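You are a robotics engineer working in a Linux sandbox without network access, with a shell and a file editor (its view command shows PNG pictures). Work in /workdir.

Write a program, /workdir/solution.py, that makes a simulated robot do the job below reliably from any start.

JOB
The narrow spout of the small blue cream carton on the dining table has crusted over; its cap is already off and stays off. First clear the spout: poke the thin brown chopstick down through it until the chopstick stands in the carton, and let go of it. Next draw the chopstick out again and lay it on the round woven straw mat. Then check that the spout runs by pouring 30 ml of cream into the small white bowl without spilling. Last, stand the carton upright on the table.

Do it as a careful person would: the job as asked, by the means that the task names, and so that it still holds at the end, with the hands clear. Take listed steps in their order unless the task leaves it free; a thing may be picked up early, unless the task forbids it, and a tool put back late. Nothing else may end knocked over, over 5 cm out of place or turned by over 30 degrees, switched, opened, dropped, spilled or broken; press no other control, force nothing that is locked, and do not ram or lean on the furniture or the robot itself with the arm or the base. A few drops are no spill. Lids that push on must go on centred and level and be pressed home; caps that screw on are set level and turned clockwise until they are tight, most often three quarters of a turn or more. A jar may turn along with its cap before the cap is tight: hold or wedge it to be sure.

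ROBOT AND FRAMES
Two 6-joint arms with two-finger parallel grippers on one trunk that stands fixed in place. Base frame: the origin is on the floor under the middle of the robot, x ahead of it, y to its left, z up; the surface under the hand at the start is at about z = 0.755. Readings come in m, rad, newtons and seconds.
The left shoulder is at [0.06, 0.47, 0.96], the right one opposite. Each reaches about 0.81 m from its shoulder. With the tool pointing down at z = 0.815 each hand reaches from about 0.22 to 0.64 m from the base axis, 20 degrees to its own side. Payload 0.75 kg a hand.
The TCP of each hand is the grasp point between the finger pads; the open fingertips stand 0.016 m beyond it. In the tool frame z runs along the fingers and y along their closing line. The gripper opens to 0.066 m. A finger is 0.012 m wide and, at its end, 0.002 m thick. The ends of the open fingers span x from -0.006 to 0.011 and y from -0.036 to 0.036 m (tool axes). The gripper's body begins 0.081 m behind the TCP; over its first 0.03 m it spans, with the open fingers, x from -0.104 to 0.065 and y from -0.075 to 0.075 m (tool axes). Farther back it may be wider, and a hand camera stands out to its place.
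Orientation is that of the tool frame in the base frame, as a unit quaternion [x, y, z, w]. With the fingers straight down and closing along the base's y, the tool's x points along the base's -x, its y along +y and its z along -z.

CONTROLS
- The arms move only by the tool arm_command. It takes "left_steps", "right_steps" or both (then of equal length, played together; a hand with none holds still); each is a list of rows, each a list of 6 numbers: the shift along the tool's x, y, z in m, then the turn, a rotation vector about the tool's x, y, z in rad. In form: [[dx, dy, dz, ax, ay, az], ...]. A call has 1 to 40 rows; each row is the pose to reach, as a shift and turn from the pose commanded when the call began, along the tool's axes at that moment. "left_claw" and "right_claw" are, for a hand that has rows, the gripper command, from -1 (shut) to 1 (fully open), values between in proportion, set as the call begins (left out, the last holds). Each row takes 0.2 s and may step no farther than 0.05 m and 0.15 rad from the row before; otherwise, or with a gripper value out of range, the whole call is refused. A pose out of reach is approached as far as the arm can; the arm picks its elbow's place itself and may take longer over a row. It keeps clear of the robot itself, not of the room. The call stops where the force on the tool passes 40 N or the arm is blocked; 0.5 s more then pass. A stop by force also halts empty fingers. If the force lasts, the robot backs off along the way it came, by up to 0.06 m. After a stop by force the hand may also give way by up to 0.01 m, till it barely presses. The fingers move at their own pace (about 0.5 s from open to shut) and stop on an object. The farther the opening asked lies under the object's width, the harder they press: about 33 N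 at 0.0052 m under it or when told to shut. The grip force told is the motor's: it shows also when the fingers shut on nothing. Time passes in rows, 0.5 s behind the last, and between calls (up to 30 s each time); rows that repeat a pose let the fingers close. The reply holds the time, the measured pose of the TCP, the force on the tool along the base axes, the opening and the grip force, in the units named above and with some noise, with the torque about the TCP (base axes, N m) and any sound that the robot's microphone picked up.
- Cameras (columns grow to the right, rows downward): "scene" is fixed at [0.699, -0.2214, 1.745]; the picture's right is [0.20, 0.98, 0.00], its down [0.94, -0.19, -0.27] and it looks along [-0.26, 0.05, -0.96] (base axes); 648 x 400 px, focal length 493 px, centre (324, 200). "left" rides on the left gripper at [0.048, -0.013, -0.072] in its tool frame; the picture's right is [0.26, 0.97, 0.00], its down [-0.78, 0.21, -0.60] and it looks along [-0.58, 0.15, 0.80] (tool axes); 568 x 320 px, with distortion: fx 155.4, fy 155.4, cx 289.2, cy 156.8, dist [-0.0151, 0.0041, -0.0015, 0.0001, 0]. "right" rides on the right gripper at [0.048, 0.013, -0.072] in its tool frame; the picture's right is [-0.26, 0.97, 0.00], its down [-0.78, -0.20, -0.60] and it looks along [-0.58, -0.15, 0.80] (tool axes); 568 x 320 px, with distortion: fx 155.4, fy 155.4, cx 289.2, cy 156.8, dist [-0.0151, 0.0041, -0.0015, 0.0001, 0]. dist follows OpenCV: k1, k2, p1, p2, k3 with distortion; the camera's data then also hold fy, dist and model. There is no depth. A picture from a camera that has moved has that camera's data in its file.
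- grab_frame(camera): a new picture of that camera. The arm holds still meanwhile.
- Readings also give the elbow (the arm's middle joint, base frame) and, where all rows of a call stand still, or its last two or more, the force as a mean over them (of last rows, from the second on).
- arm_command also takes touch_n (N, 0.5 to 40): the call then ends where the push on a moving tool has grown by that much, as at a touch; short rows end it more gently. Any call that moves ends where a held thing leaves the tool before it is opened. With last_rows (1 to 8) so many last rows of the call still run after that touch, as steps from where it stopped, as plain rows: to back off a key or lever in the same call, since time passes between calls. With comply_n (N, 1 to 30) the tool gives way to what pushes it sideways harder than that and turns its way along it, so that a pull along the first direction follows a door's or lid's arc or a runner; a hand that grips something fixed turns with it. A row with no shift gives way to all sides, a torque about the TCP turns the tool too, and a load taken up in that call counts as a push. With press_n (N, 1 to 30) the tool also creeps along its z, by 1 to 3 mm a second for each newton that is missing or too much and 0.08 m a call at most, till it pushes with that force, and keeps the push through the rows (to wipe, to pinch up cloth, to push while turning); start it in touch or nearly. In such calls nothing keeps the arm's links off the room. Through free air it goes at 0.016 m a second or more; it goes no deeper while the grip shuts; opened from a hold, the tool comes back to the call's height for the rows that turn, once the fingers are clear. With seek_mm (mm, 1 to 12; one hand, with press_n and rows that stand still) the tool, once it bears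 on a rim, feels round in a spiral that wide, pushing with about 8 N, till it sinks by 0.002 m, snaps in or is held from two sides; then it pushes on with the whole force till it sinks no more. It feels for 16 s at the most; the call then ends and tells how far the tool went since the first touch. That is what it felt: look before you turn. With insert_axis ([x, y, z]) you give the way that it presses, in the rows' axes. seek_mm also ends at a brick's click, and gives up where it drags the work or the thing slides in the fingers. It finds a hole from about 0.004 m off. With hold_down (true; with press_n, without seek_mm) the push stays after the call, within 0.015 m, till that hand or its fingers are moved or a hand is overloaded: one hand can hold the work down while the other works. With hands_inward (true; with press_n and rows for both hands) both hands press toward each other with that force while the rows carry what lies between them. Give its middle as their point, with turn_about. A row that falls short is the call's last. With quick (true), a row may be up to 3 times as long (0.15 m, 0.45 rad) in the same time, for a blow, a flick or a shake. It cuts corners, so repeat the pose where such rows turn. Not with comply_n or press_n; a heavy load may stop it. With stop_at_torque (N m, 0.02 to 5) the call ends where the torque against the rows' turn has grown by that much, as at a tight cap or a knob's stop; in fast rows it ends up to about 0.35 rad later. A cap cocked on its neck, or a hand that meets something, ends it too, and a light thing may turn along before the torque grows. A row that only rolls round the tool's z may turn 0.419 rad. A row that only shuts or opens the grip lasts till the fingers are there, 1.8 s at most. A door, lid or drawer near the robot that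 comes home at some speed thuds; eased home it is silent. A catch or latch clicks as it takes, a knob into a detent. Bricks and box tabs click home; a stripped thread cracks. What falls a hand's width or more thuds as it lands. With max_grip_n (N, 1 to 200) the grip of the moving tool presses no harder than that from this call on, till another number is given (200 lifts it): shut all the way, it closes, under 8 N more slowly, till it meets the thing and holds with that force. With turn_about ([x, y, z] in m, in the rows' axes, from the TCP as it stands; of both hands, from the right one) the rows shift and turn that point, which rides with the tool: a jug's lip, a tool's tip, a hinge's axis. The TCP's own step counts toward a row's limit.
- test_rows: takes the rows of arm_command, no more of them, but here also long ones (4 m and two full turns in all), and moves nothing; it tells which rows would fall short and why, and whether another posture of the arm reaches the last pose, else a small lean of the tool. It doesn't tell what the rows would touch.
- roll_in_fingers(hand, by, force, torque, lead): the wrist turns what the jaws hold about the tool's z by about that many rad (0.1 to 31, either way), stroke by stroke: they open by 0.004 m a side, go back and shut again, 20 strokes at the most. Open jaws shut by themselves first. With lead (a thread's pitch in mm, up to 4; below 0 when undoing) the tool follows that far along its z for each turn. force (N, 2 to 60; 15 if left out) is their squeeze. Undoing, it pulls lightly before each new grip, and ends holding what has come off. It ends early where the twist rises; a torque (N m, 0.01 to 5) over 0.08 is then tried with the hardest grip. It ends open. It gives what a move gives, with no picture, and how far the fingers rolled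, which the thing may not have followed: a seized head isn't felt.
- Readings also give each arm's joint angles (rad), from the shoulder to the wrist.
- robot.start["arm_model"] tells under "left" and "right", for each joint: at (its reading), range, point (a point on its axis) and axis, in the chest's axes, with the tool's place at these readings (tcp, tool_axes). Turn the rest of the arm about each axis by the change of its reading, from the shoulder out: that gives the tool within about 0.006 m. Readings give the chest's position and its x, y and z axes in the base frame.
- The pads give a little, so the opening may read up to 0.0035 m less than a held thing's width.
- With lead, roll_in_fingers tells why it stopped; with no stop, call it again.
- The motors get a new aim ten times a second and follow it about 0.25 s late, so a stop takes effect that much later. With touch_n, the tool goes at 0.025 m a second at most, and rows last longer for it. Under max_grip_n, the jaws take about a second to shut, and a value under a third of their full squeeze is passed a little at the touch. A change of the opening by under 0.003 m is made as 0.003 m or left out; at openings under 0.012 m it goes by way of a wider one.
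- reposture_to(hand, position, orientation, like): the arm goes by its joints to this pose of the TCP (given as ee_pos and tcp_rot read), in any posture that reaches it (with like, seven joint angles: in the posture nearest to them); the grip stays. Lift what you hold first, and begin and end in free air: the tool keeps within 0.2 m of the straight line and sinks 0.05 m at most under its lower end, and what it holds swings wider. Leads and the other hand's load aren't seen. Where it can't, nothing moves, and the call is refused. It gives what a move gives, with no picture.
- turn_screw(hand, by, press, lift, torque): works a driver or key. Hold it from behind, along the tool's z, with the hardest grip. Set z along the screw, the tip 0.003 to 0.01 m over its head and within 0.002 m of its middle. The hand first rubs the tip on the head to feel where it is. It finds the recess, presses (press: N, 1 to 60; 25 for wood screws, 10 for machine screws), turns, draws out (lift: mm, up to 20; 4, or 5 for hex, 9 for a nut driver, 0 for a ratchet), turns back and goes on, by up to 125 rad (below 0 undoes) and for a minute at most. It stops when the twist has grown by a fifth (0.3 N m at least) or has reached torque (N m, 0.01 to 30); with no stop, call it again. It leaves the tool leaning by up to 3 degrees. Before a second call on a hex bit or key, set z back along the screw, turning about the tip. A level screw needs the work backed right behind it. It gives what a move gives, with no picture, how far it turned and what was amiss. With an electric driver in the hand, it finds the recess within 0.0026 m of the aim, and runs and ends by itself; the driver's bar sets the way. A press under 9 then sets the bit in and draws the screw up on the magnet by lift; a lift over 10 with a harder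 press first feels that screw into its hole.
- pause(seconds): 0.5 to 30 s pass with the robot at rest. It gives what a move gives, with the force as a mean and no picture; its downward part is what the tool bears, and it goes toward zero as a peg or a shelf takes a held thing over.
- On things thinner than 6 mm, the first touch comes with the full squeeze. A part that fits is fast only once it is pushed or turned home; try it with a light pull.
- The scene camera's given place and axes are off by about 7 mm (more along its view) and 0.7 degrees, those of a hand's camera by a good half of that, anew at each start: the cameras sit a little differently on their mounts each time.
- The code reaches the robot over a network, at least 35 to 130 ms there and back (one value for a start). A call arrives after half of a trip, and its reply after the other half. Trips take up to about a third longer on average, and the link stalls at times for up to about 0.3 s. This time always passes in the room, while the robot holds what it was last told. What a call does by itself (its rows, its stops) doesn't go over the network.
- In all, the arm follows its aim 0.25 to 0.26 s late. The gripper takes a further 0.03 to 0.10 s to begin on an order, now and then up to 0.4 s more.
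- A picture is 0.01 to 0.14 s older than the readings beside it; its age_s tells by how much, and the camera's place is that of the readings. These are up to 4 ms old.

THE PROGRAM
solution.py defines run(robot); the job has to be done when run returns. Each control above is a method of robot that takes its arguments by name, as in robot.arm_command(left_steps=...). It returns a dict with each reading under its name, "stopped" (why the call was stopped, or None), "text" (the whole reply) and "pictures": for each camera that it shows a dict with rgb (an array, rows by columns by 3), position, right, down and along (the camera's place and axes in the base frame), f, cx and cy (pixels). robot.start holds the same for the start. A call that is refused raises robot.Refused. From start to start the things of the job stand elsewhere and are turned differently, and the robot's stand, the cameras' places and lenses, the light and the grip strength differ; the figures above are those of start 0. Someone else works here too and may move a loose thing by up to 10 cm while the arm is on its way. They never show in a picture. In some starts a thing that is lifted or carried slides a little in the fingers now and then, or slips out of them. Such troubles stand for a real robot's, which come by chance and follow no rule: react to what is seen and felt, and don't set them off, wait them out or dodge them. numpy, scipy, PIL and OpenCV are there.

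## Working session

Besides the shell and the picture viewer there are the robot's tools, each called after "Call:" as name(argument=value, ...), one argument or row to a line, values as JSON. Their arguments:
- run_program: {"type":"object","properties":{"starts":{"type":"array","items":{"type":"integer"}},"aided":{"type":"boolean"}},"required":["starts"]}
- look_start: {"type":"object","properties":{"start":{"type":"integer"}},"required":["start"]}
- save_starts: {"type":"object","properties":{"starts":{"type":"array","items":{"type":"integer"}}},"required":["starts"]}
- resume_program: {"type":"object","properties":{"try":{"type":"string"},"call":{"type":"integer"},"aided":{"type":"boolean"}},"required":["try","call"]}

Start 0 reads:
t: 0.0
left_ee_pos: [0.3528, 0.0305, 0.9984]
left_tcp_rot: [0.001, 1.0, 0.007, -0.005]
left_contact_force: [1.3, -2.0, 1.0]
left_wrist_torque: [0.04, 0.08, 0.02]
left_gripper_width: 0.0659
left_finger_force: 0.0
left_joint angles: [0.983, 0.677, 0.0, 0.756, 0.002, 1.726, 0.981]
left_elbow: [0.1898, 0.2749, 1.157]
right_ee_pos: [0.4041, -0.3742, 1.091]
right_tcp_rot: [0.0, 1.0, -0.002, -0.005]
right_contact_force: [-0.2, 0.1, -0.1]
right_wrist_torque: [0.02, 0.01, 0.0]
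right_gripper_width: 0.0659
right_finger_force: 0.0
right_joint angles: [0.272, 0.005, 0.0, 1.461, -0.002, 1.688, 0.271]
right_elbow: [0.119, -0.4539, 1.2603]
chest position: [0.0, -0.0001, 0.9601]
chest axes: [[1.0, 0.0, 0.0], [0.0, 1.0, 0.0], [0.0, 0.0, 1.0]]
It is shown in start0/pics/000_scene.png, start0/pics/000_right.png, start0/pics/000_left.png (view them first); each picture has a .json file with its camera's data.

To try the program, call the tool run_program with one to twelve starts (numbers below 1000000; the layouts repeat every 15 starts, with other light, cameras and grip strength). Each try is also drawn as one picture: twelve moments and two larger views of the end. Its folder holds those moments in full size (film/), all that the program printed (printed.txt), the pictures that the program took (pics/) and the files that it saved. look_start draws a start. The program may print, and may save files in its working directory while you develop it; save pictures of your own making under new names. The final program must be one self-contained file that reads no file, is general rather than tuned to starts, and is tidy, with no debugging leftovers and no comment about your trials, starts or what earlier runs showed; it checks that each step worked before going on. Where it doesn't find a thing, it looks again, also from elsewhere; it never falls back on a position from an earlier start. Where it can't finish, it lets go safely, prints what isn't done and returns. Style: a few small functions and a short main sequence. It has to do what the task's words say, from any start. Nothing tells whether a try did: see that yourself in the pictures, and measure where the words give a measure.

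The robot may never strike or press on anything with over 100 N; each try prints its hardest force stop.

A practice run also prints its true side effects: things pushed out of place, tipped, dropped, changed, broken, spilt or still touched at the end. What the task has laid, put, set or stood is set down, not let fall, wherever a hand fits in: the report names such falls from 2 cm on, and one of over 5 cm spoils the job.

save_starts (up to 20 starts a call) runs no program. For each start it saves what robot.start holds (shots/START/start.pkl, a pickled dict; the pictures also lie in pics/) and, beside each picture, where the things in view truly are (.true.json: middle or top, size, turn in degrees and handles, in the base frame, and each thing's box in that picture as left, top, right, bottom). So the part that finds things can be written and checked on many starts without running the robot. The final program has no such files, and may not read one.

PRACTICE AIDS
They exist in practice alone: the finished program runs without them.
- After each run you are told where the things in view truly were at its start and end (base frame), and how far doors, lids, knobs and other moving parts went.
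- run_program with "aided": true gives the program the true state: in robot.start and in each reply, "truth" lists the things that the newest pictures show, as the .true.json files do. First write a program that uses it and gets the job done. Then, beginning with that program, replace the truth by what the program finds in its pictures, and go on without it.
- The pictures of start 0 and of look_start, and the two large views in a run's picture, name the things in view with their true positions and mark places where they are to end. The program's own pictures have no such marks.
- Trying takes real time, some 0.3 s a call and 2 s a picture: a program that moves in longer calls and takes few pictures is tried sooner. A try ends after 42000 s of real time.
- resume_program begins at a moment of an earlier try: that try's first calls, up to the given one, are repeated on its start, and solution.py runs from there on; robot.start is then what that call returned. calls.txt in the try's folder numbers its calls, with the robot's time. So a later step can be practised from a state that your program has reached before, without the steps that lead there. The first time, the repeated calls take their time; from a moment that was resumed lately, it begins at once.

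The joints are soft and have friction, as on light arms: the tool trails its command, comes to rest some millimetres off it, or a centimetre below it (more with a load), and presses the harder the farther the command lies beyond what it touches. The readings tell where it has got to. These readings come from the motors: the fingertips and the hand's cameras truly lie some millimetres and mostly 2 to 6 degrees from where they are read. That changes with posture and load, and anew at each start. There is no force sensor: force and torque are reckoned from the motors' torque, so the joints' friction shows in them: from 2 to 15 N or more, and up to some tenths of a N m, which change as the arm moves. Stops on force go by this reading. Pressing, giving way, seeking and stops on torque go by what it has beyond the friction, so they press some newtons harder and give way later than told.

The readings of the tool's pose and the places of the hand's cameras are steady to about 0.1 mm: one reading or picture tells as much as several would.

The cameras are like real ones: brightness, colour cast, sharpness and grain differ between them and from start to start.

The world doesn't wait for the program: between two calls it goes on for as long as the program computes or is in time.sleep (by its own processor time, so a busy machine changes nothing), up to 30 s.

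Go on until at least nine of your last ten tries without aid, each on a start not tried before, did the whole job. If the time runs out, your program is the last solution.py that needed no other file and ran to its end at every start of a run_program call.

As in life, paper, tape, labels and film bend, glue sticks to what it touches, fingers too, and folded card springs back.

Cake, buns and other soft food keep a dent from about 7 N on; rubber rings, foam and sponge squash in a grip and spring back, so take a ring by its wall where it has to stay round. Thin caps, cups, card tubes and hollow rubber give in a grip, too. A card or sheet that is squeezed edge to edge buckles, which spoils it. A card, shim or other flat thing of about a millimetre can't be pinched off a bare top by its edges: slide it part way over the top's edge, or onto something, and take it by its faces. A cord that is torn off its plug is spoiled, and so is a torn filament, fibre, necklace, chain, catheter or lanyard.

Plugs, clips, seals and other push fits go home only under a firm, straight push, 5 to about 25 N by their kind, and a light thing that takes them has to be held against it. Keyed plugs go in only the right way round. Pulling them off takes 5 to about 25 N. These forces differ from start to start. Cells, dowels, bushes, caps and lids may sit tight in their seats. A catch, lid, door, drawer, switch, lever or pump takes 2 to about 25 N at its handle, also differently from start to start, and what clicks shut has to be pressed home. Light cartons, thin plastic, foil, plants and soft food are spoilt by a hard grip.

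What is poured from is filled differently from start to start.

```bash
cd /workdir; ls -laR . | head -50; cat start0/pics/*.json; nproc; free -g; python3 -V; pip list 2>/dev/null
```

```text
.:
total 16
drwxr-xr-x  4 agent agent 4096 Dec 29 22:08 .
drwxr-xr-x 22 root  root  4096 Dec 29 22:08 ..
drwxr-xr-x  2 agent agent 4096 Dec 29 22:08 pics
drwxr-xr-x  3 agent agent 4096 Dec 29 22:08 start0

./pics:
total 8
drwxr-xr-x 2 agent agent 4096 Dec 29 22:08 .
drwxr-xr-x 4 agent agent 4096 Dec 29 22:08 ..

./start0:
total 12
drwxr-xr-x 3 agent agent 4096 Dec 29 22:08 .
drwxr-xr-x 4 agent agent 4096 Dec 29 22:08 ..
drwxr-xr-x 2 agent agent 4096 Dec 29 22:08 pics

./start0/pics:
total 888
drwxr-xr-x 2 agent agent   4096 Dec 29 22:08 .
drwxr-xr-x 3 agent agent   4096 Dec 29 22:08 ..
-rw-r--r-- 1 agent agent    277 Jan  1  1970 000_left.json
-rw-r--r-- 1 agent agent 278688 Jan  1  1970 000_left.png
-rw-r--r-- 1 agent agent    279 Jan  1  1970 000_right.json
-rw-r--r-- 1 agent agent 228115 Jan  1  1970 000_right.png
-rw-r--r-- 1 agent agent    193 Jan  1  1970 000_scene.json
-rw-r--r-- 1 agent agent 376315 Jan  1  1970 000_scene.png
{"position": [0.3051, 0.0171, 1.0714], "right": [-0.2528, 0.9674, 0.0152], "down": [0.7824, 0.1951, 0.5914], "along": [0.5692, 0.1614, -0.8062], "f": 155.4, "cx": 289.2, "cy": 156.8, "fy": 155.4, "dist": [-0.0151, 0.0041, -0.0015, 0.0001, 0], "model": "radial", "age_s": 0.028}{"position": [0.3566, -0.3625, 1.1647], "right": [0.2568, 0.9665, -0.007], "down": [0.7822, -0.2036, 0.5887], "along": [0.5675, -0.1567, -0.8083], "f": 155.4, "cx": 289.2, "cy": 156.8, "fy": 155.4, "dist": [-0.0151, 0.0041, -0.0015, 0.0001, 0], "model": "radial", "age_s": 0.022}{"position": [0.699, -0.2214, 1.745], "right": [0.199, 0.98, 0.0], "down": [0.9442, -0.1917, -0.2678], "along":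 [-0.2625, 0.0533, -0.9635], "f": 492.7, "cx": 324.0, "cy": 200.0, "age_s": 0.111}2
               total        used        free      shared  buff/cache   available
Mem:               3           0           3           0           0           3
Swap:              0           0           0
Python 3.13.15
```

View /workdir/start0/pics/000_scene.png

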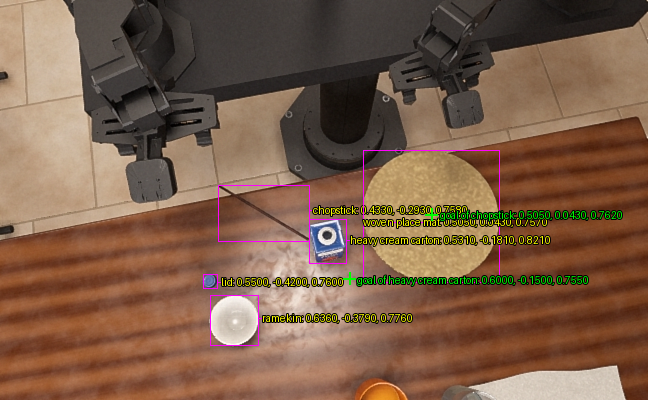

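View /workdir/start0/pics/000_right.png

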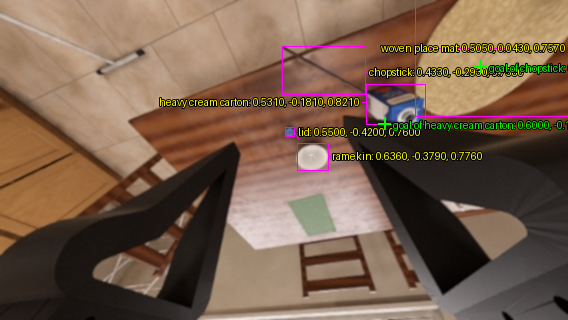

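View /workdir/start0/pics/000_left.png

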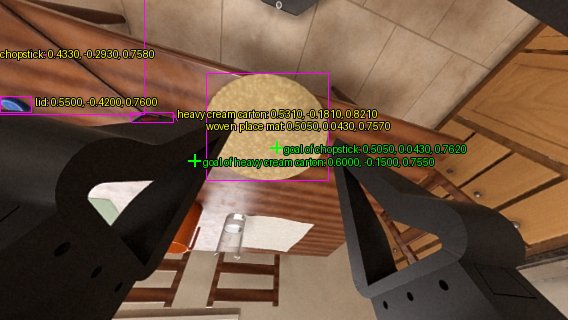

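Call:
save_starts(
  starts=[0,1,2,3,4,5,6,7,8,9,10,11,12,13,14,15,16,17,18,19],
)

```text
shots/0: start.pkl, pics/000_scene.true.json, pics/000_right.true.json, pics/000_left.true.json
shots/1: start.pkl, pics/000_scene.true.json, pics/000_right.true.json, pics/000_left.true.json
shots/2: start.pkl, pics/000_scene.true.json, pics/000_right.true.json, pics/000_left.true.json
shots/3: start.pkl, pics/000_scene.true.json, pics/000_right.true.json, pics/000_left.true.json
shots/4: start.pkl, pics/000_scene.true.json, pics/000_right.true.json, pics/000_left.true.json
shots/5: start.pkl, pics/000_scene.true.json, pics/000_right.true.json, pics/000_left.true.json
shots/6: start.pkl, pics/000_scene.true.json, pics/000_right.true.json, pics/000_left.true.json
shots/7: start.pkl, pics/000_scene.true.json, pics/000_right.true.json, pics/000_left.true.json
shots/8: start.pkl, pics/000_scene.true.json, pics/000_right.true.json, pics/000_left.true.json
shots/9: start.pkl, pics/000_scene.true.json, pics/000_right.true.json, pics/000_left.true.json
shots/10: start.pkl, pics/000_scene.true.json, pics/000_right.true.json, pics/000_left.true.json
shots/11: start.pkl, pics/000_scene.true.json, pics/000_right.true.json, pics/000_left.true.json
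shots/12: start.pkl, pics/000_scene.true.json, pics/000_right.true.json, pics/000_left.true.json
shots/13: start.pkl, pics/000_scene.true.json, pics/000_right.true.json, pics/000_left.true.json
shots/14: start.pkl, pics/000_scene.true.json, pics/000_right.true.json, pics/000_left.true.json
shots/15: start.pkl, pics/000_scene.true.json, pics/000_right.true.json, pics/000_left.true.json
shots/16: start.pkl, pics/000_scene.true.json, pics/000_right.true.json, pics/000_left.true.json
shots/17: start.pkl, pics/000_scene.true.json, pics/000_right.true.json, pics/000_left.true.json
shots/18: start.pkl, pics/000_scene.true.json, pics/000_right.true.json, pics/000_left.true.json
shots/19: start.pkl, pics/000_scene.true.json, pics/000_right.true.json, pics/000_left.true.json
```

```bash
cd /workdir; python3 -c "
import numpy, scipy, cv2, PIL; print(numpy.__version__, scipy.__version__, cv2.__version__, PIL.__version__)
import importlib
for m in ['matplotlib','sklearn','skimage','torch','mujoco']:
    try: importlib.import_module(m); print(m,'ok')
    except Exception as e: print(m,'no')
"
```

```text
2.3.5 1.16.1 4.12.0 12.3.0
matplotlib no
sklearn no
skimage no
torch no
mujoco ok
```

```bash
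cd /workdir; ls shots shots/0 shots/0/pics; cat shots/0/pics/000_scene.true.json; echo; python3 -c "
import pickle
d=pickle.load(open('shots/0/start.pkl','rb'))
for k,v in d.items():
    if k=='pictures':
        for c,p in v.items(): print(c,{a:(b if a!='rgb' else b.shape) for a,b in p.items()})
    else: print(k,repr(v))
"
```

```text
shots:
0
1
10
11
12
13
14
15
16
17
18
19
2
3
4
5
6
7
8
9

shots/0:
pics
start.pkl

shots/0/pics:
000_left.json
000_left.png
000_left.true.json
000_right.json
000_right.png
000_right.true.json
000_scene.json
000_scene.png
000_scene.true.json
{"time_s": 0.0, "things": [{"name": "chopstick", "centre": [0.433, -0.293, 0.758], "size": [0.006, 0.22, 0.006], "yaw": 137.0, "tilt": 0, "foot_top_z": [0.755, 0.761], "box": [218, 185, 309, 241]}, {"name": "woven place mat", "centre": [0.505, 0.043, 0.757], "size": [0.28, 0.28, 0.004], "yaw": -36.0, "tilt": 0, "foot_top_z": [0.755, 0.759], "box": [363, 150, 499, 282]}, {"name": "heavy cream carton", "centre": [0.531, -0.181, 0.821], "size": [0.057, 0.057, 0.133], "yaw": 91.0, "tilt": 0, "foot_top_z": [0.755, 0.888], "box": [309, 219, 346, 263]}, {"name": "ramekin", "centre": [0.636, -0.379, 0.776], "size": [0.09, 0.086, 0.041], "yaw": -65.0, "tilt": 0, "foot_top_z": [0.755, 0.796], "box": [210, 295, 258, 345]}, {"name": "dining table", "top": [0.6, -0.15, 0.755], "size": [1.24, 0.38], "yaw": 90.0}, {"name": "lid", "centre": [0.55, -0.42, 0.76], "size": [0.027, 0.027, 0.011], "yaw": 90.0, "tilt": 0, "foot_top_z": [0.755, 0.766], "box": [203, 274, 217, 288]}]}
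stopped None
text 't: 0.0\nleft_ee_pos: [0.3528, 0.0305, 0.9984]\nleft_tcp_rot: [0.001, 1.0, 0.007, -0.005]\nleft_contact_force: [1.3, -2.0, 1.0]\nleft_wrist_torque: [0.04, 0.08, 0.02]\nleft_gripper_width: 0.0659\nleft_finger_force: 0.0\nleft_joint angles: [0.983, 0.677, 0.0, 0.756, 0.002, 1.726, 0.981]\nleft_elbow: [0.1898, 0.2749, 1.157]\nright_ee_pos: [0.4041, -0.3742, 1.091]\nright_tcp_rot: [0.0, 1.0, -0.002, -0.005]\nright_contact_force: [-0.2, 0.1, -0.1]\nright_wrist_torque: [0.02, 0.01, 0.0]\nright_gripper_width: 0.0659\nright_finger_force: 0.0\nright_joint angles: [0.272, 0.005, 0.0, 1.461, -0.002, 1.688, 0.271]\nright_elbow: [0.119, -0.4539, 1.2603]\nchest position: [0.0, -0.0001, 0.9601]\nchest axes: [[1.0, 0.0, 0.0], [0.0, 1.0, 0.0], [0.0, 0.0, 1.0]]'
t 0.0
left_ee_pos [0.3528, 0.0305, 0.9984]
left_tcp_rot [0.001, 1.0, 0.007, -0.005]
left_contact_force [1.3, -2.0, 1.0]
left_wrist_torque [0.04, 0.08, 0.02]
left_gripper_width 0.0659
left_finger_force 0.0
left_joint angles [0.983, 0.677, 0.0, 0.756, 0.002, 1.726, 0.981]
left_elbow [0.1898, 0.2749, 1.157]
right_ee_pos [0.4041, -0.3742, 1.091]
right_tcp_rot [0.0, 1.0, -0.002, -0.005]
right_contact_force [-0.2, 0.1, -0.1]
right_wrist_torque [0.02, 0.01, 0.0]
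right_gripper_width 0.0659
right_finger_force 0.0
right_joint angles [0.272, 0.005, 0.0, 1.461, -0.002, 1.688, 0.271]
right_elbow [0.119, -0.4539, 1.2603]
chest position [0.0, -0.0001, 0.9601]
chest axes [[1.0, 0.0, 0.0], [0.0, 1.0, 0.0], [0.0, 0.0, 1.0]]
scene {'position': array([ 0.699 , -0.2214,  1.745 ]), 'right': array([0.199, 0.98 , 0.   ]), 'down': array([ 0.9442, -0.1917, -0.2678]), 'along': array([-0.2625,  0.0533, -0.9635]), 'f': 492.7, 'cx': 324.0, 'cy': 200.0, 'age_s': 0.111, 'rgb': (400, 648, 3)}
right {'position': array([ 0.3566, -0.3625,  1.1647]), 'right': array([ 0.2568,  0.9665, -0.007 ]), 'down': array([ 0.7822, -0.2036,  0.5887]), 'along': array([ 0.5675, -0.1567, -0.8083]), 'f': 155.4, 'cx': 289.2, 'cy': 156.8, 'fy': 155.4, 'dist': array([-0.0151,  0.0041, -0.0015,  0.0001,  0.    ]), 'model': 'radial', 'age_s': 0.022, 'rgb': (320, 568, 3)}
left {'position': array([0.3051, 0.0171, 1.0714]), 'right': array([-0.2528,  0.9674,  0.0152]), 'down': array([0.7824, 0.1951, 0.5914]), 'along': array([ 0.5692,  0.1614, -0.8062]), 'f': 155.4, 'cx': 289.2, 'cy': 156.8, 'fy': 155.4, 'dist': array([-0.0151,  0.0041, -0.0015,  0.0001,  0.    ]), 'model': 'radial', 'age_s': 0.028, 'rgb': (320, 568, 3)}
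arm_model {'left': {'at': [0.98245, 0.67649, 0.0, 0.75555, 0.00175, 1.72648, 0.98035], 'range': [[-3.05433, 3.05433], [-1.81514, 1.22173], [0.0, 0.0], [0.03491, 3.10669], [-3.05433, 3.05433], [-1.8326, 2.19911], [-3.05433, 3.05433]], 'point': [[0.06, 0.47, -0.0481], [0.06, 0.47, 0.0], [0.06, 0.47, 0.0], [0.19, 0.2751, 0.1967], [0.2999, 0.1104, 0.2243], [0.3549, 0.028, 0.2382], [0.3538, 0.0294, 0.1334]], 'axis': [[0.0, 0.0, -1.0], [0.8318, 0.555, 0.0], [0.0, 0.0, 0.0], [0.8318, 0.555, 0.0], [-0.5497, 0.8238, -0.1383], [0.832, 0.5548, -0.0017], [0.0108, -0.0132, 0.9999]], 'slides': [False, False, False, False, False, False, False], 'tcp': [0.3528, 0.0306, 0.0384], 'tool_axes': [[-0.9999, 0.0014, 0.01], [0.0016, 0.9999, 0.0132], [-0.01, 0.0132, -0.9999]]}, 'right': {'at': [0.27245, 0.00541, 0.0, 1.46171, -0.00087, 1.68738, 0.2707], 'range': [[-3.05433, 3.05433], [-1.81514, 1.22173], [0.0, 0.0], [0.03491, 3.10669], [-3.05433, 3.05433], [-1.8326, 2.19911], [-3.05433, 3.05433]], 'point': [[0.06, -0.47, -0.048], [0.06, -0.47, 0.0], [0.06, -0.47, 0.0], [0.1189, -0.4535, 0.2997], [0.3105, -0.4, 0.3204], [0.4063, -0.3732, 0.3308], [0.405, -0.3737, 0.226]], 'axis': [[0.0, 0.0, 1.0], [-0.2691, 0.9631, 0.0], [0.0, 0.0, 0.0], [-0.2691, 0.9631, 0.0], [0.9579, 0.2677, 0.1036], [-0.269, 0.9631, -0.001], [-0.012, -0.0043, -0.9999]], 'slides': [False, False, False, False, False, False, False], 'tcp': [0.404, -0.3741, 0.131], 'tool_axes': [[-0.9999, -0.0008, 0.0112], [-0.0008, 1.0, -0.0043], [-0.0112, -0.0043, -0.9999]]}}
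```

```bash
cd /workdir; cat > ov.py <<'E'
import json,pickle,numpy as np,cv2
ims=[]
for s in range(20):
    d=pickle.load(open(f'shots/{s}/start.pkl','rb'))
    T={}
    for c in ['scene','left','right']:
        for t in json.load(open(f'shots/{s}/pics/000_{c}.true.json'))['things']: T.setdefault(t['name'],t)
    print('---',s,d['left_ee_pos'],d['right_ee_pos'],d['pictures']['scene']['position'],d['pictures']['scene']['f'],d['pictures']['left']['f'])
    for n,t in T.items(): print('  ',n,t.get('centre',t.get('top')),t['size'],t['yaw'],t.get('tilt'))
    im=d['pictures']['scene']['rgb'][:,:,::-1].copy()
    cv2.putText(im,str(s),(10,30),0,1,(0,255,0),2)
    ims.append(im)
for k in range(0,20,6):
    g=ims[k:k+6]
    while len(g)<6: g.append(np.zeros_like(g[0]))
    cv2.imwrite(f'ov{k}.png',np.vstack([np.hstack(g[i:i+2]) for i in (0,2,4)]))
E
python3 ov.py
```

```text
--- 0 [0.3528, 0.0305, 0.9984] [0.4041, -0.3742, 1.091] [ 0.699  -0.2214  1.745 ] 492.7 155.4
   chopstick [0.433, -0.293, 0.758] [0.006, 0.22, 0.006] 137.0 0
   woven place mat [0.505, 0.043, 0.757] [0.28, 0.28, 0.004] -36.0 0
   heavy cream carton [0.531, -0.181, 0.821] [0.057, 0.057, 0.133] 91.0 0
   ramekin [0.636, -0.379, 0.776] [0.09, 0.086, 0.041] -65.0 0
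   dining table [0.6, -0.15, 0.755] [1.24, 0.38] 90.0 None
   lid [0.55, -0.42, 0.76] [0.027, 0.027, 0.011] 90.0 0
--- 1 [0.3463, 0.0731, 0.9995] [0.3447, -0.28, 1.1044] [ 0.5905 -0.1055  1.7489] 451.7 155.4
   chopstick [0.423, -0.239, 0.758] [0.006, 0.22, 0.006] -177.0 0
   cream carton [0.63, -0.089, 0.759] [0.038, 0.038] 40.0 None
   woven place mat [0.55, 0.135, 0.757] [0.28, 0.28, 0.004] 144.0 0
   heavy cream carton [0.63, -0.089, 0.821] [0.057, 0.057, 0.133] 40.0 0
   ramekin [0.631, -0.24, 0.776] [0.09, 0.086, 0.041] -36.0 0
   dining table [0.55, -0.15, 0.755] [1.24, 0.38] 90.0 None
   lid [0.5, -0.42, 0.76] [0.027, 0.027, 0.011] 90.0 0
--- 2 [0.2895, -0.0012, 0.9986] [0.379, -0.3176, 1.0935] [-0.2006 -0.4823  1.353 ] 549.5 155.4
   chopstick [0.436, -0.341, 0.758] [0.006, 0.22, 0.006] 167.0 0
   cream carton [0.377, -0.183, 0.759] [0.038, 0.038] -92.0 None
   woven place mat [0.55, 0.165, 0.757] [0.28, 0.28, 0.004] 7.0 0
   heavy cream carton [0.377, -0.183, 0.821] [0.057, 0.057, 0.133] -92.0 0
   ramekin [0.611, -0.295, 0.776] [0.09, 0.086, 0.041] -111.0 0
   dining table [0.55, -0.15, 0.755] [1.24, 0.38] 90.0 None
   lid [0.5, -0.42, 0.76] [0.027, 0.027, 0.011] 90.0 0
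--- 3 [0.3545, 0.0027, 0.9985] [0.3316, -0.2553, 1.0732] [0.7622 0.3465 1.5481] 505.8 155.4
   chopstick [0.426, -0.323, 0.758] [0.006, 0.22, 0.006] 159.0 0
   woven place mat [0.524, 0.1, 0.757] [0.28, 0.28, 0.004] 72.0 0
   heavy cream carton [0.405, -0.111, 0.821] [0.057, 0.057, 0.133] -177.0 0
   ramekin [0.612, -0.315, 0.776] [0.09, 0.086, 0.041] -8.0 0
   dining table [0.55, -0.15, 0.755] [1.24, 0.38] 90.0 None
   lid [0.5, -0.42, 0.76] [0.027, 0.027, 0.011] 90.0 0
--- 4 [0.2892, 0.0248, 1.0569] [0.3252, -0.2631, 1.1163] [0.59   0.1451 1.7184] 434.6 155.4
   chopstick [0.444, -0.207, 0.758] [0.006, 0.22, 0.006] 70.0 0
   cream carton [0.663, -0.183, 0.759] [0.038, 0.038] 138.0 None
   woven place mat [0.583, 0.13, 0.757] [0.28, 0.28, 0.004] 131.0 0
   heavy cream carton [0.663, -0.183, 0.821] [0.057, 0.057, 0.133] 138.0 0
   ramekin [0.439, -0.332, 0.776] [0.09, 0.086, 0.041] 79.0 0
   dining table [0.6, -0.15, 0.755] [1.24, 0.38] 90.0 None
   lid [0.55, -0.42, 0.76] [0.027, 0.027, 0.011] 90.0 0
--- 5 [0.2891, 0.0204, 1.0465] [0.3865, -0.379, 1.115] [-0.0167 -0.1052  2.0331] 549.5 155.4
   chopstick [0.426, -0.356, 0.758] [0.006, 0.22, 0.006] 101.0 0
   woven place mat [0.543, 0.159, 0.757] [0.28, 0.28, 0.004] -114.0 0
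   heavy cream carton [0.626, -0.139, 0.821] [0.057, 0.057, 0.133] -83.0 0
   ramekin [0.574, -0.245, 0.776] [0.09, 0.086, 0.041] 178.0 0
   dining table [0.55, -0.15, 0.755] [1.24, 0.38] 90.0 None
   lid [0.5, -0.42, 0.76] [0.027, 0.027, 0.011] 90.0 0
--- 6 [0.3532, 0.0248, 0.9985] [0.3648, -0.3158, 1.1132] [ 0.4965 -0.0838  1.7608] 478.8 155.4
   chopstick [0.362, -0.304, 0.758] [0.006, 0.22, 0.006] 173.0 0
   woven place mat [0.477, 0.023, 0.757] [0.28, 0.28, 0.004] -60.0 0
   heavy cream carton [0.491, -0.232, 0.821] [0.057, 0.057, 0.133] 4.0 0
   ramekin [0.655, -0.299, 0.776] [0.09, 0.086, 0.041] -3.0 0
   dining table [0.55, -0.2, 0.755] [1.24, 0.38] 90.0 None
   lid [0.5, -0.47, 0.76] [0.027, 0.027, 0.011] 90.0 0
--- 7 [0.3541, 0.0024, 0.9988] [0.326, -0.262, 1.0893] [0.6525 0.2276 1.7097] 435.2 155.4
   chopstick [0.445, -0.234, 0.758] [0.006, 0.22, 0.006] -108.0 0
   cream carton [0.439, -0.134, 0.759] [0.038, 0.038] 53.0 None
   woven place mat [0.574, 0.18, 0.757] [0.28, 0.28, 0.004] -75.0 0
   heavy cream carton [0.439, -0.134, 0.821] [0.057, 0.057, 0.133] 53.0 0
   ramekin [0.4, -0.351, 0.776] [0.09, 0.086, 0.041] -154.0 0
   dining table [0.55, -0.15, 0.755] [1.24, 0.38] 90.0 None
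   lid [0.5, -0.42, 0.76] [0.027, 0.027, 0.011] 90.0 0
--- 8 [0.354, 0.0136, 0.9995] [0.4413, -0.3795, 1.0656] [0.831  0.7164 1.6667] 549.5 155.4
   chopstick [0.398, -0.224, 0.758] [0.006, 0.22, 0.006] -5.0 0
   cream carton [0.454, -0.145, 0.759] [0.038, 0.038] -178.0 None
   woven place mat [0.488, 0.06, 0.757] [0.28, 0.28, 0.004] -133.0 0
   heavy cream carton [0.454, -0.145, 0.821] [0.057, 0.057, 0.133] -178.0 0
   ramekin [0.643, -0.256, 0.776] [0.09, 0.086, 0.041] 17.0 0
   dining table [0.55, -0.1, 0.755] [1.24, 0.38] 90.0 None
   lid [0.5, -0.37, 0.76] [0.027, 0.027, 0.011] 90.0 0
--- 9 [0.29, -0.0052, 0.999] [0.4229, -0.4031, 1.0892] [ 0.4049 -0.1663  1.7663] 430.9 155.4
   chopstick [0.376, -0.336, 0.758] [0.006, 0.22, 0.006] 42.0 0
   cream carton [0.551, -0.179, 0.759] [0.038, 0.038] 174.0 None
   woven place mat [0.553, 0.105, 0.757] [0.28, 0.28, 0.004] 19.0 0
   heavy cream carton [0.551, -0.179, 0.821] [0.057, 0.057, 0.133] 174.0 0
   ramekin [0.609, -0.309, 0.776] [0.09, 0.086, 0.041] 128.0 0
   lid [0.5, -0.42, 0.76] [0.027, 0.027, 0.011] 90.0 0
--- 10 [0.2898, -0.0118, 1.021] [0.3622, -0.3709, 1.0465] [0.9071 0.6592 2.1906] 549.5 155.4
   chopstick [0.341, -0.356, 0.758] [0.006, 0.22, 0.006] 23.0 0
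   woven place mat [0.554, 0.073, 0.757] [0.28, 0.28, 0.004] 137.0 0
   heavy cream carton [0.467, -0.223, 0.821] [0.057, 0.057, 0.133] -180.0 0
   ramekin [0.518, -0.368, 0.776] [0.09, 0.086, 0.041] 123.0 0
   dining table [0.5, -0.2, 0.755] [1.24, 0.38] 90.0 None
   lid [0.45, -0.47, 0.76] [0.027, 0.027, 0.011] 90.0 0
--- 11 [0.3492, 0.0587, 0.9998] [0.3576, -0.3219, 1.0724] [-0.0835 -0.0429  2.0662] 549.5 155.4
   chopstick [0.363, -0.267, 0.758] [0.006, 0.22, 0.006] -27.0 0
   woven place mat [0.564, 0.144, 0.757] [0.28, 0.28, 0.004] -29.0 0
   heavy cream carton [0.53, -0.149, 0.821] [0.057, 0.057, 0.133] -81.0 0
   ramekin [0.648, -0.297, 0.776] [0.09, 0.086, 0.041] -142.0 0
   lid [0.5, -0.42, 0.76] [0.027, 0.027, 0.011] 90.0 0
--- 12 [0.3514, 0.044, 1.0267] [0.4036, -0.311, 1.0598] [0.5746 0.1917 1.7454] 494.4 155.4
   chopstick [0.425, -0.194, 0.758] [0.006, 0.22, 0.006] 163.0 0
   woven place mat [0.552, 0.176, 0.757] [0.28, 0.28, 0.004] -56.0 0
   heavy cream carton [0.545, -0.242, 0.821] [0.057, 0.057, 0.133] 90.0 0
   ramekin [0.686, -0.206, 0.776] [0.09, 0.086, 0.041] -77.0 0
   dining table [0.6, -0.1, 0.755] [1.24, 0.38] 90.0 None
   lid [0.55, -0.37, 0.76] [0.027, 0.027, 0.011] 90.0 0
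--- 13 [0.2824, 0.0666, 1.0626] [0.3659, -0.3073, 1.0585] [ 0.4299 -0.1336  1.7901] 322.5 155.4
   chopstick [0.462, -0.327, 0.758] [0.006, 0.22, 0.006] -25.0 0
   woven place mat [0.583, 0.206, 0.757] [0.28, 0.28, 0.004] -170.0 0
   heavy cream carton [0.596, -0.093, 0.821] [0.057, 0.057, 0.133] -2.0 0
   ramekin [0.709, -0.209, 0.776] [0.09, 0.086, 0.041] -122.0 0
   dining table [0.65, -0.15, 0.755] [1.24, 0.38] 90.0 None
   lid [0.6, -0.42, 0.76] [0.027, 0.027, 0.011] 90.0 0
--- 14 [0.3501, 0.0497, 0.9987] [0.3781, -0.337, 1.0709] [0.6265 0.1836 1.684 ] 462.6 155.4
   chopstick [0.48, -0.311, 0.758] [0.006, 0.22, 0.006] -178.0 0
   woven place mat [0.63, 0.089, 0.757] [0.28, 0.28, 0.004] 63.0 0
   heavy cream carton [0.548, -0.175, 0.821] [0.057, 0.057, 0.133] 97.0 0
   ramekin [0.647, -0.193, 0.776] [0.09, 0.086, 0.041] -70.0 0
   dining table [0.6, -0.15, 0.755] [1.24, 0.38] 90.0 None
   lid [0.55, -0.42, 0.76] [0.027, 0.027, 0.011] 90.0 0
--- 15 [0.2891, -0.0195, 0.9982] [0.3363, -0.2911, 1.0976] [ 0.3983 -0.0597  1.786 ] 368.3 155.4
   chopstick [0.433, -0.293, 0.758] [0.006, 0.22, 0.006] 137.0 0
   cream carton [0.531, -0.181, 0.759] [0.038, 0.038] 91.0 None
   woven place mat [0.505, 0.043, 0.757] [0.28, 0.28, 0.004] -36.0 0
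   heavy cream carton [0.531, -0.181, 0.821] [0.057, 0.057, 0.133] 91.0 0
   ramekin [0.636, -0.379, 0.776] [0.09, 0.086, 0.041] -65.0 0
   dining table [0.6, -0.15, 0.755] [1.24, 0.38] 90.0 None
   lid [0.55, -0.42, 0.76] [0.027, 0.027, 0.011] 90.0 0
--- 16 [0.345, 0.078, 0.9994] [0.3234, -0.2656, 1.1271] [ 0.6241 -0.0115  2.1168] 549.5 155.4
   chopstick [0.423, -0.239, 0.758] [0.006, 0.22, 0.006] -177.0 0
   cream carton [0.63, -0.089, 0.759] [0.038, 0.038] 40.0 None
   woven place mat [0.55, 0.135, 0.757] [0.28, 0.28, 0.004] 144.0 0
   heavy cream carton [0.63, -0.089, 0.821] [0.057, 0.057, 0.133] 40.0 0
   ramekin [0.631, -0.24, 0.776] [0.09, 0.086, 0.041] -36.0 0
   dining table [0.55, -0.15, 0.755] [1.24, 0.38] 90.0 None
   lid [0.5, -0.42, 0.76] [0.027, 0.027, 0.011] 90.0 0
--- 17 [0.3524, 0.0328, 0.9984] [0.3546, -0.384, 1.0529] [-0.1456 -0.3483  1.5096] 549.5 155.4
   chopstick [0.436, -0.341, 0.758] [0.006, 0.22, 0.006] 167.0 0
   cream carton [0.377, -0.183, 0.759] [0.038, 0.038] -92.0 None
   woven place mat [0.55, 0.165, 0.757] [0.28, 0.28, 0.004] 7.0 0
   heavy cream carton [0.377, -0.183, 0.821] [0.057, 0.057, 0.133] -92.0 0
   ramekin [0.611, -0.295, 0.776] [0.09, 0.086, 0.041] -111.0 0
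   dining table [0.55, -0.15, 0.755] [1.24, 0.38] 90.0 None
   lid [0.5, -0.42, 0.76] [0.027, 0.027, 0.011] 90.0 0
--- 18 [0.354, 0.0103, 0.9987] [0.3576, -0.3883, 1.1221] [0.8652 0.5426 1.8407] 549.5 155.4
   chopstick [0.426, -0.323, 0.758] [0.006, 0.22, 0.006] 158.0 0
   cream carton [0.405, -0.111, 0.759] [0.038, 0.038] -177.0 None
   woven place mat [0.524, 0.1, 0.757] [0.28, 0.28, 0.004] 72.0 0
   heavy cream carton [0.405, -0.111, 0.821] [0.057, 0.057, 0.133] -177.0 0
   ramekin [0.612, -0.315, 0.776] [0.09, 0.086, 0.041] -8.0 0
   dining table [0.55, -0.15, 0.755] [1.24, 0.38] 90.0 None
   lid [0.5, -0.42, 0.76] [0.027, 0.027, 0.011] 90.0 0
--- 19 [0.2899, 0.0106, 1.0563] [0.3277, -0.303, 1.1205] [ 0.6368 -0.1012  1.7366] 497.6 155.4
   chopstick [0.444, -0.207, 0.758] [0.006, 0.22, 0.006] 70.0 0
   cream carton [0.663, -0.183, 0.759] [0.038, 0.038] 138.0 None
   woven place mat [0.583, 0.13, 0.757] [0.28, 0.28, 0.004] 131.0 0
   heavy cream carton [0.663, -0.183, 0.821] [0.057, 0.057, 0.133] 138.0 0
   ramekin [0.439, -0.332, 0.776] [0.09, 0.086, 0.041] 79.0 0
   dining table [0.6, -0.15, 0.755] [1.24, 0.38] 90.0 None
   lid [0.55, -0.42, 0.76] [0.027, 0.027, 0.011] 90.0 0
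```

View /workdir/ov0.png

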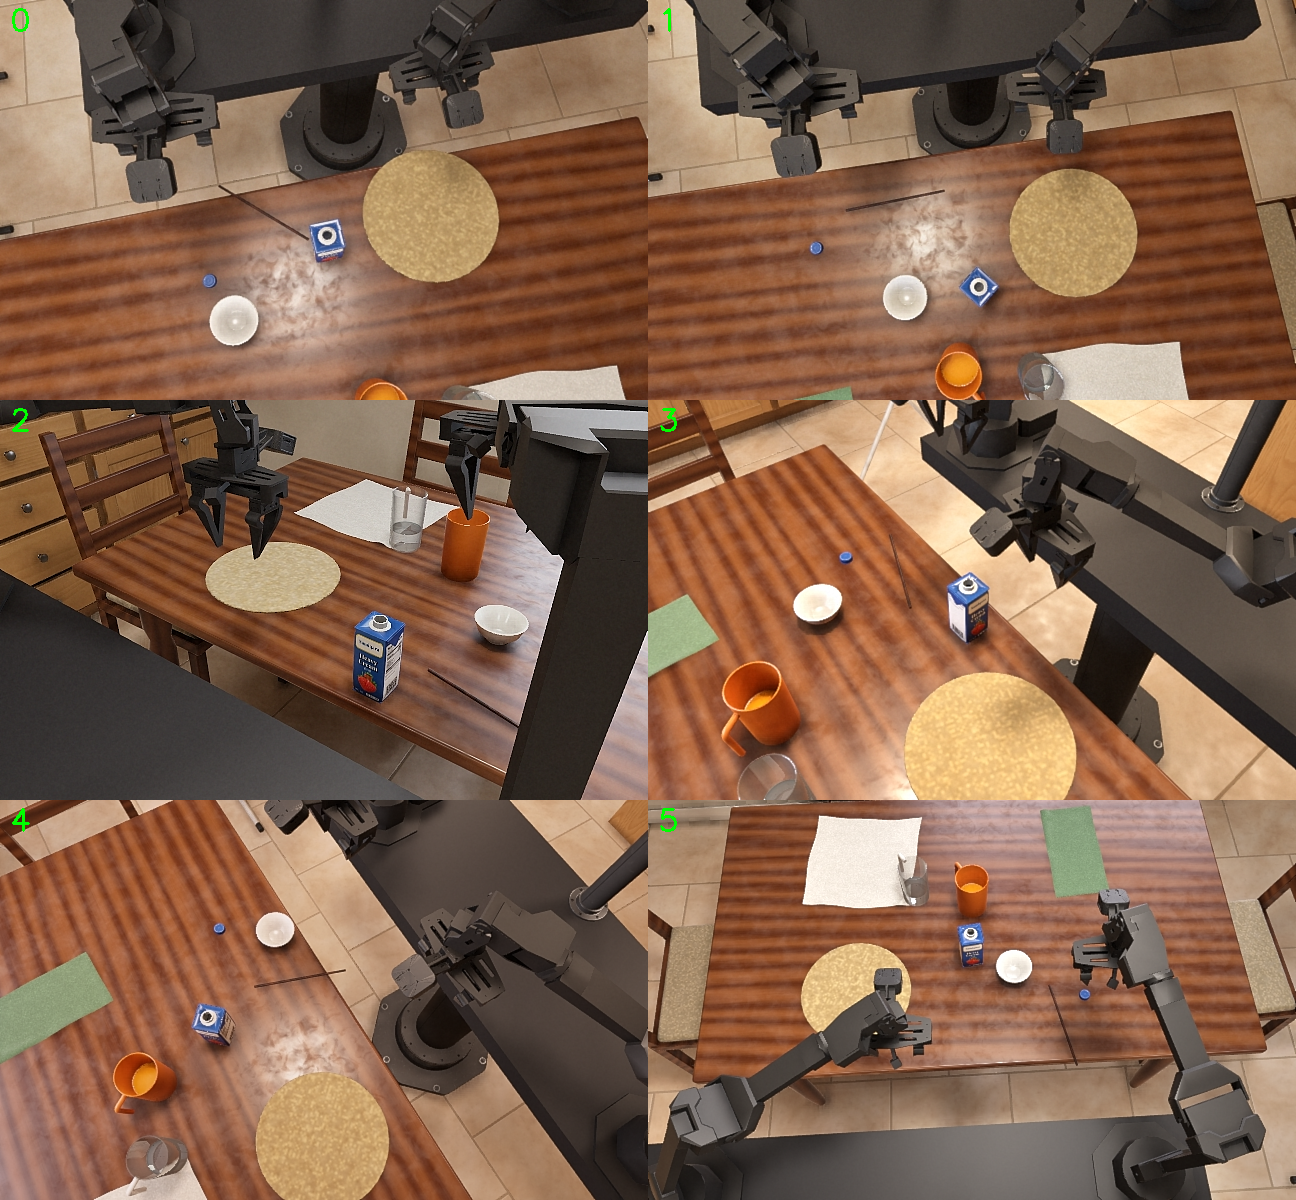

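View /workdir/ov6.png

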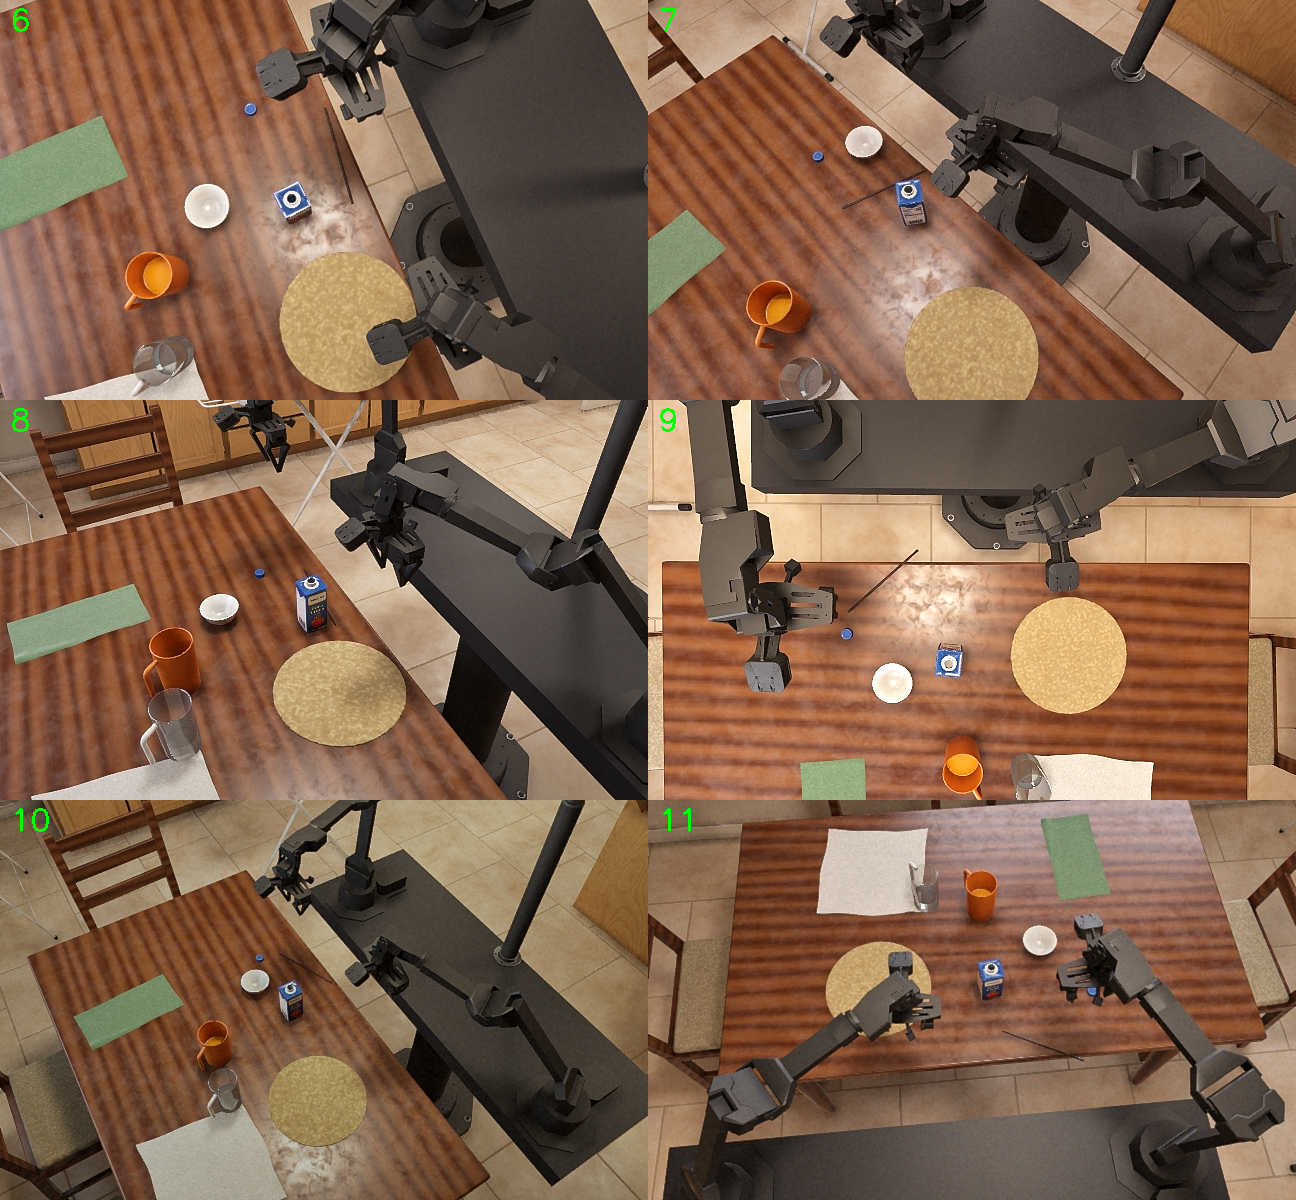

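View /workdir/ov12.png

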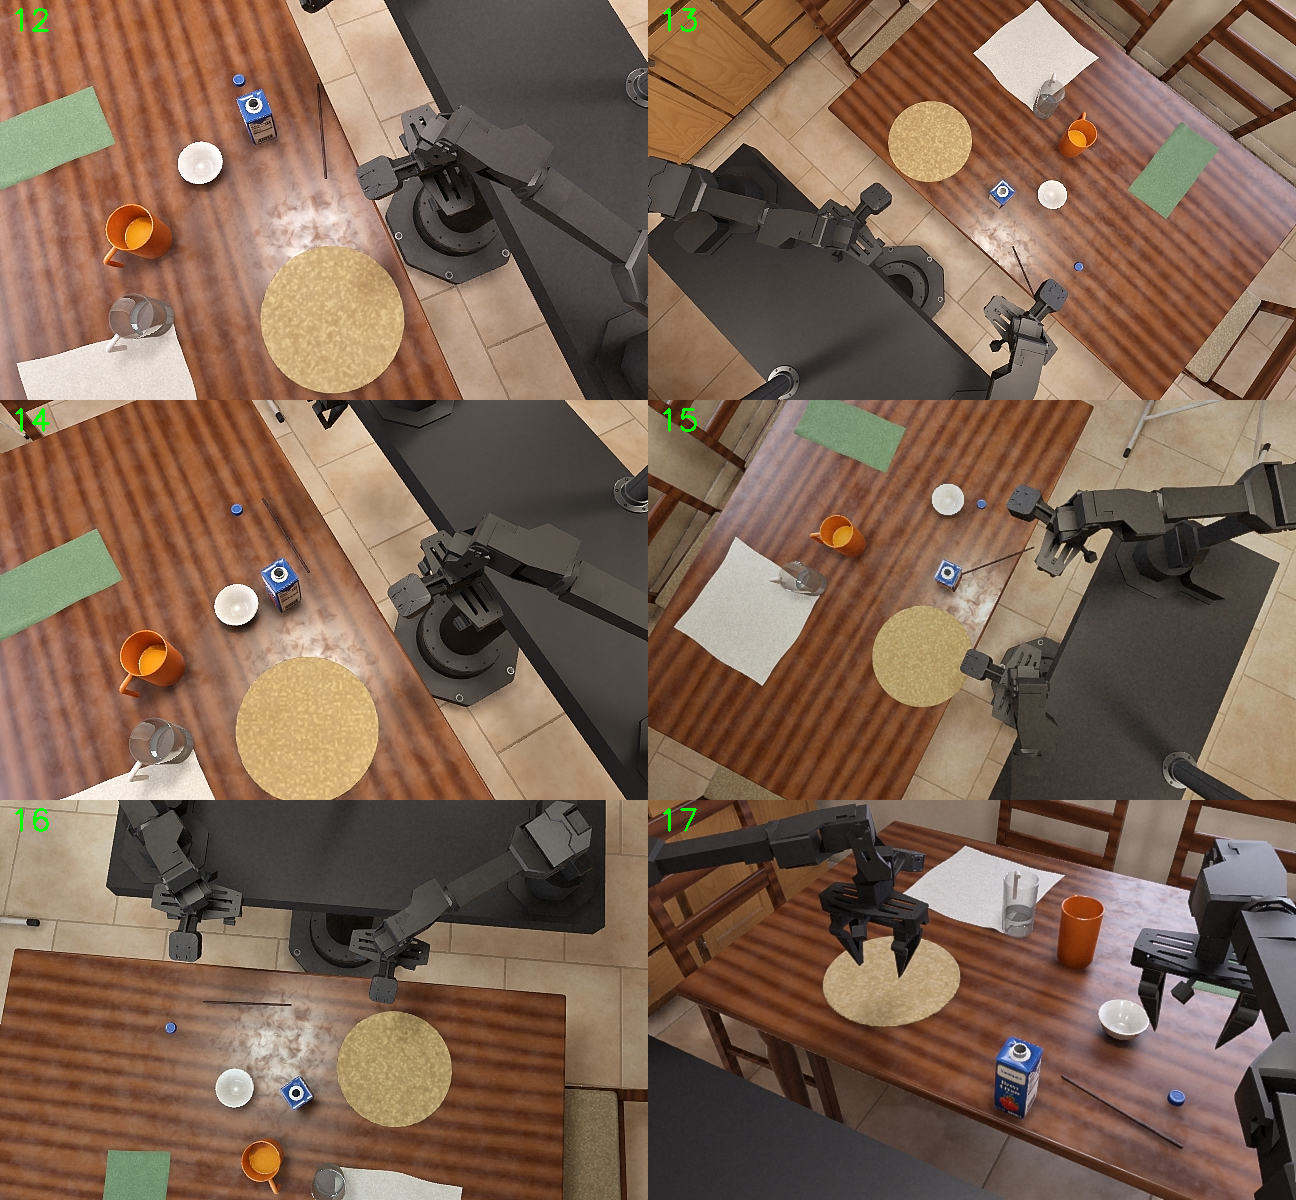

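```bash
cd /workdir; mkdir -p dev; cat > dev/base.py <<'E'
import numpy as np, cv2, pickle, json, time
from scipy.spatial.transform import Rotation as Rot
np.set_printoptions(precision=4, suppress=True, linewidth=150)
UP=np.array([0,0,1.])
def unit(v):
    v=np.asarray(v,float); return v/np.linalg.norm(v)
def pose(p,R):
    T=np.eye(4); T[:3,:3]=R; T[:3,3]=p; return T
def rot(v): return Rot.from_rotvec(v).as_matrix()
def rotvec(R): return Rot.from_matrix(R).as_rotvec()
def aim(az,el,roll=0):
    """fingers heading az, el below the horizon, camera below/behind at roll 0"""
    az,el,roll=np.radians([az,el,roll])
    z=np.array([np.cos(az)*np.cos(el),np.sin(az)*np.cos(el),-np.sin(el)])
    y=np.array([-np.sin(az),np.cos(az),0])
    return np.c_[np.cross(y,z),y,z]@rot([0,0,roll])
class Arm:
    def __init__(s,robot,side,log):
        s.r=robot; s.side=side; s.last=robot.start; s.log=log
        s.cmd=s.read()
    def read(s):
        return pose(s.last[s.side+'_ee_pos'],Rot.from_quat(s.last[s.side+'_tcp_rot']).as_matrix())
    def q(s): return np.array(s.last[s.side+'_joint angles'])
    def note(s,r,tag):
        s.last=r
        s.log.append((tag,s.side,s.cmd.copy(),r))
    def go(s,T,step=0.03,turn=0.12,hold=0,**kw):
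        while True:
            D=np.linalg.inv(s.cmd)@T
            d,a=D[:3,3],rotvec(D[:3,:3])
            n=max(1,int(np.ceil(max(np.linalg.norm(d)/step,np.linalg.norm(a)/turn))))
            m=min(n,40-hold)
            rows=[list(np.r_[d,a]*(i+1)/n) for i in range(m)]
            rows+= [rows[-1]]*hold
            r=s.r.arm_command(**{s.side+'_steps':rows},**kw)
            s.cmd=s.cmd@pose(d*m/n,rot(a*m/n))
            s.note(r,'go')
            if r['stopped']:
                print('stopped',r['stopped']); s.cmd=s.read(); return r
            if m==n: return r
    def jump(s,T,like=None):
        kw={} if like is None else {'like':list(like)}
        r=s.r.reposture_to(hand=s.side,position=list(T[:3,3]),orientation=list(Rot.from_matrix(T[:3,:3]).as_quat()),**kw)
        s.cmd=T.copy(); s.note(r,'jump'); return r
    def claw(s,c,n=3,**kw):
        r=s.r.arm_command(**{s.side+'_steps':[[0]*6]*n,s.side+'_claw':c},**kw); s.note(r,'claw'); return r
    def shot(s,cam=None):
        r=s.r.grab_frame(camera=cam or s.side); s.note(r,'shot'); return r
    def err(s):
        M=s.read(); return M[:3,3]-s.cmd[:3,3], np.degrees(rotvec(M[:3,:3]@s.cmd[:3,:3].T))
E
cat > dev/p1.py <<'E'
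def run(robot):
    log=[]
    R=Arm(robot,'right',log)
    print(robot.start.keys()); print(robot.start.get('truth'))
    r=R.go(pose([0.42,-0.3,1.0],aim(0,90)))
    print(r.keys(), r['text'], r['pictures'].keys(), R.err())
    r=R.shot(); print(r.keys(), r['text'], r['pictures'].keys()); print(r.get('truth'))
    for T in [pose([0.42,-0.3,0.85],aim(0,90)),pose([0.42,-0.3,1.0],aim(0,90)),pose([0.48,-0.2,0.96],aim(30,90)),pose([0.58,-0.37,0.88],aim(0,90)),pose([0.45,-0.25,1.0],aim(30,45)),pose([0.45,-0.25,1.0],aim(30,45,170)),pose([0.48,-0.22,0.95],aim(30,20,170)),pose([0.44,-0.19,0.88],aim(10,30,170))]:
        r=R.go(T); print(R.err(),R.q(),r['right_contact_force'],r['t'])
        R.shot()
    R.shot('scene')
    pickle.dump(log,open('log.pkl','wb'))
E
cat dev/base.py dev/p1.py > solution.py
```

```text
(no output)
```

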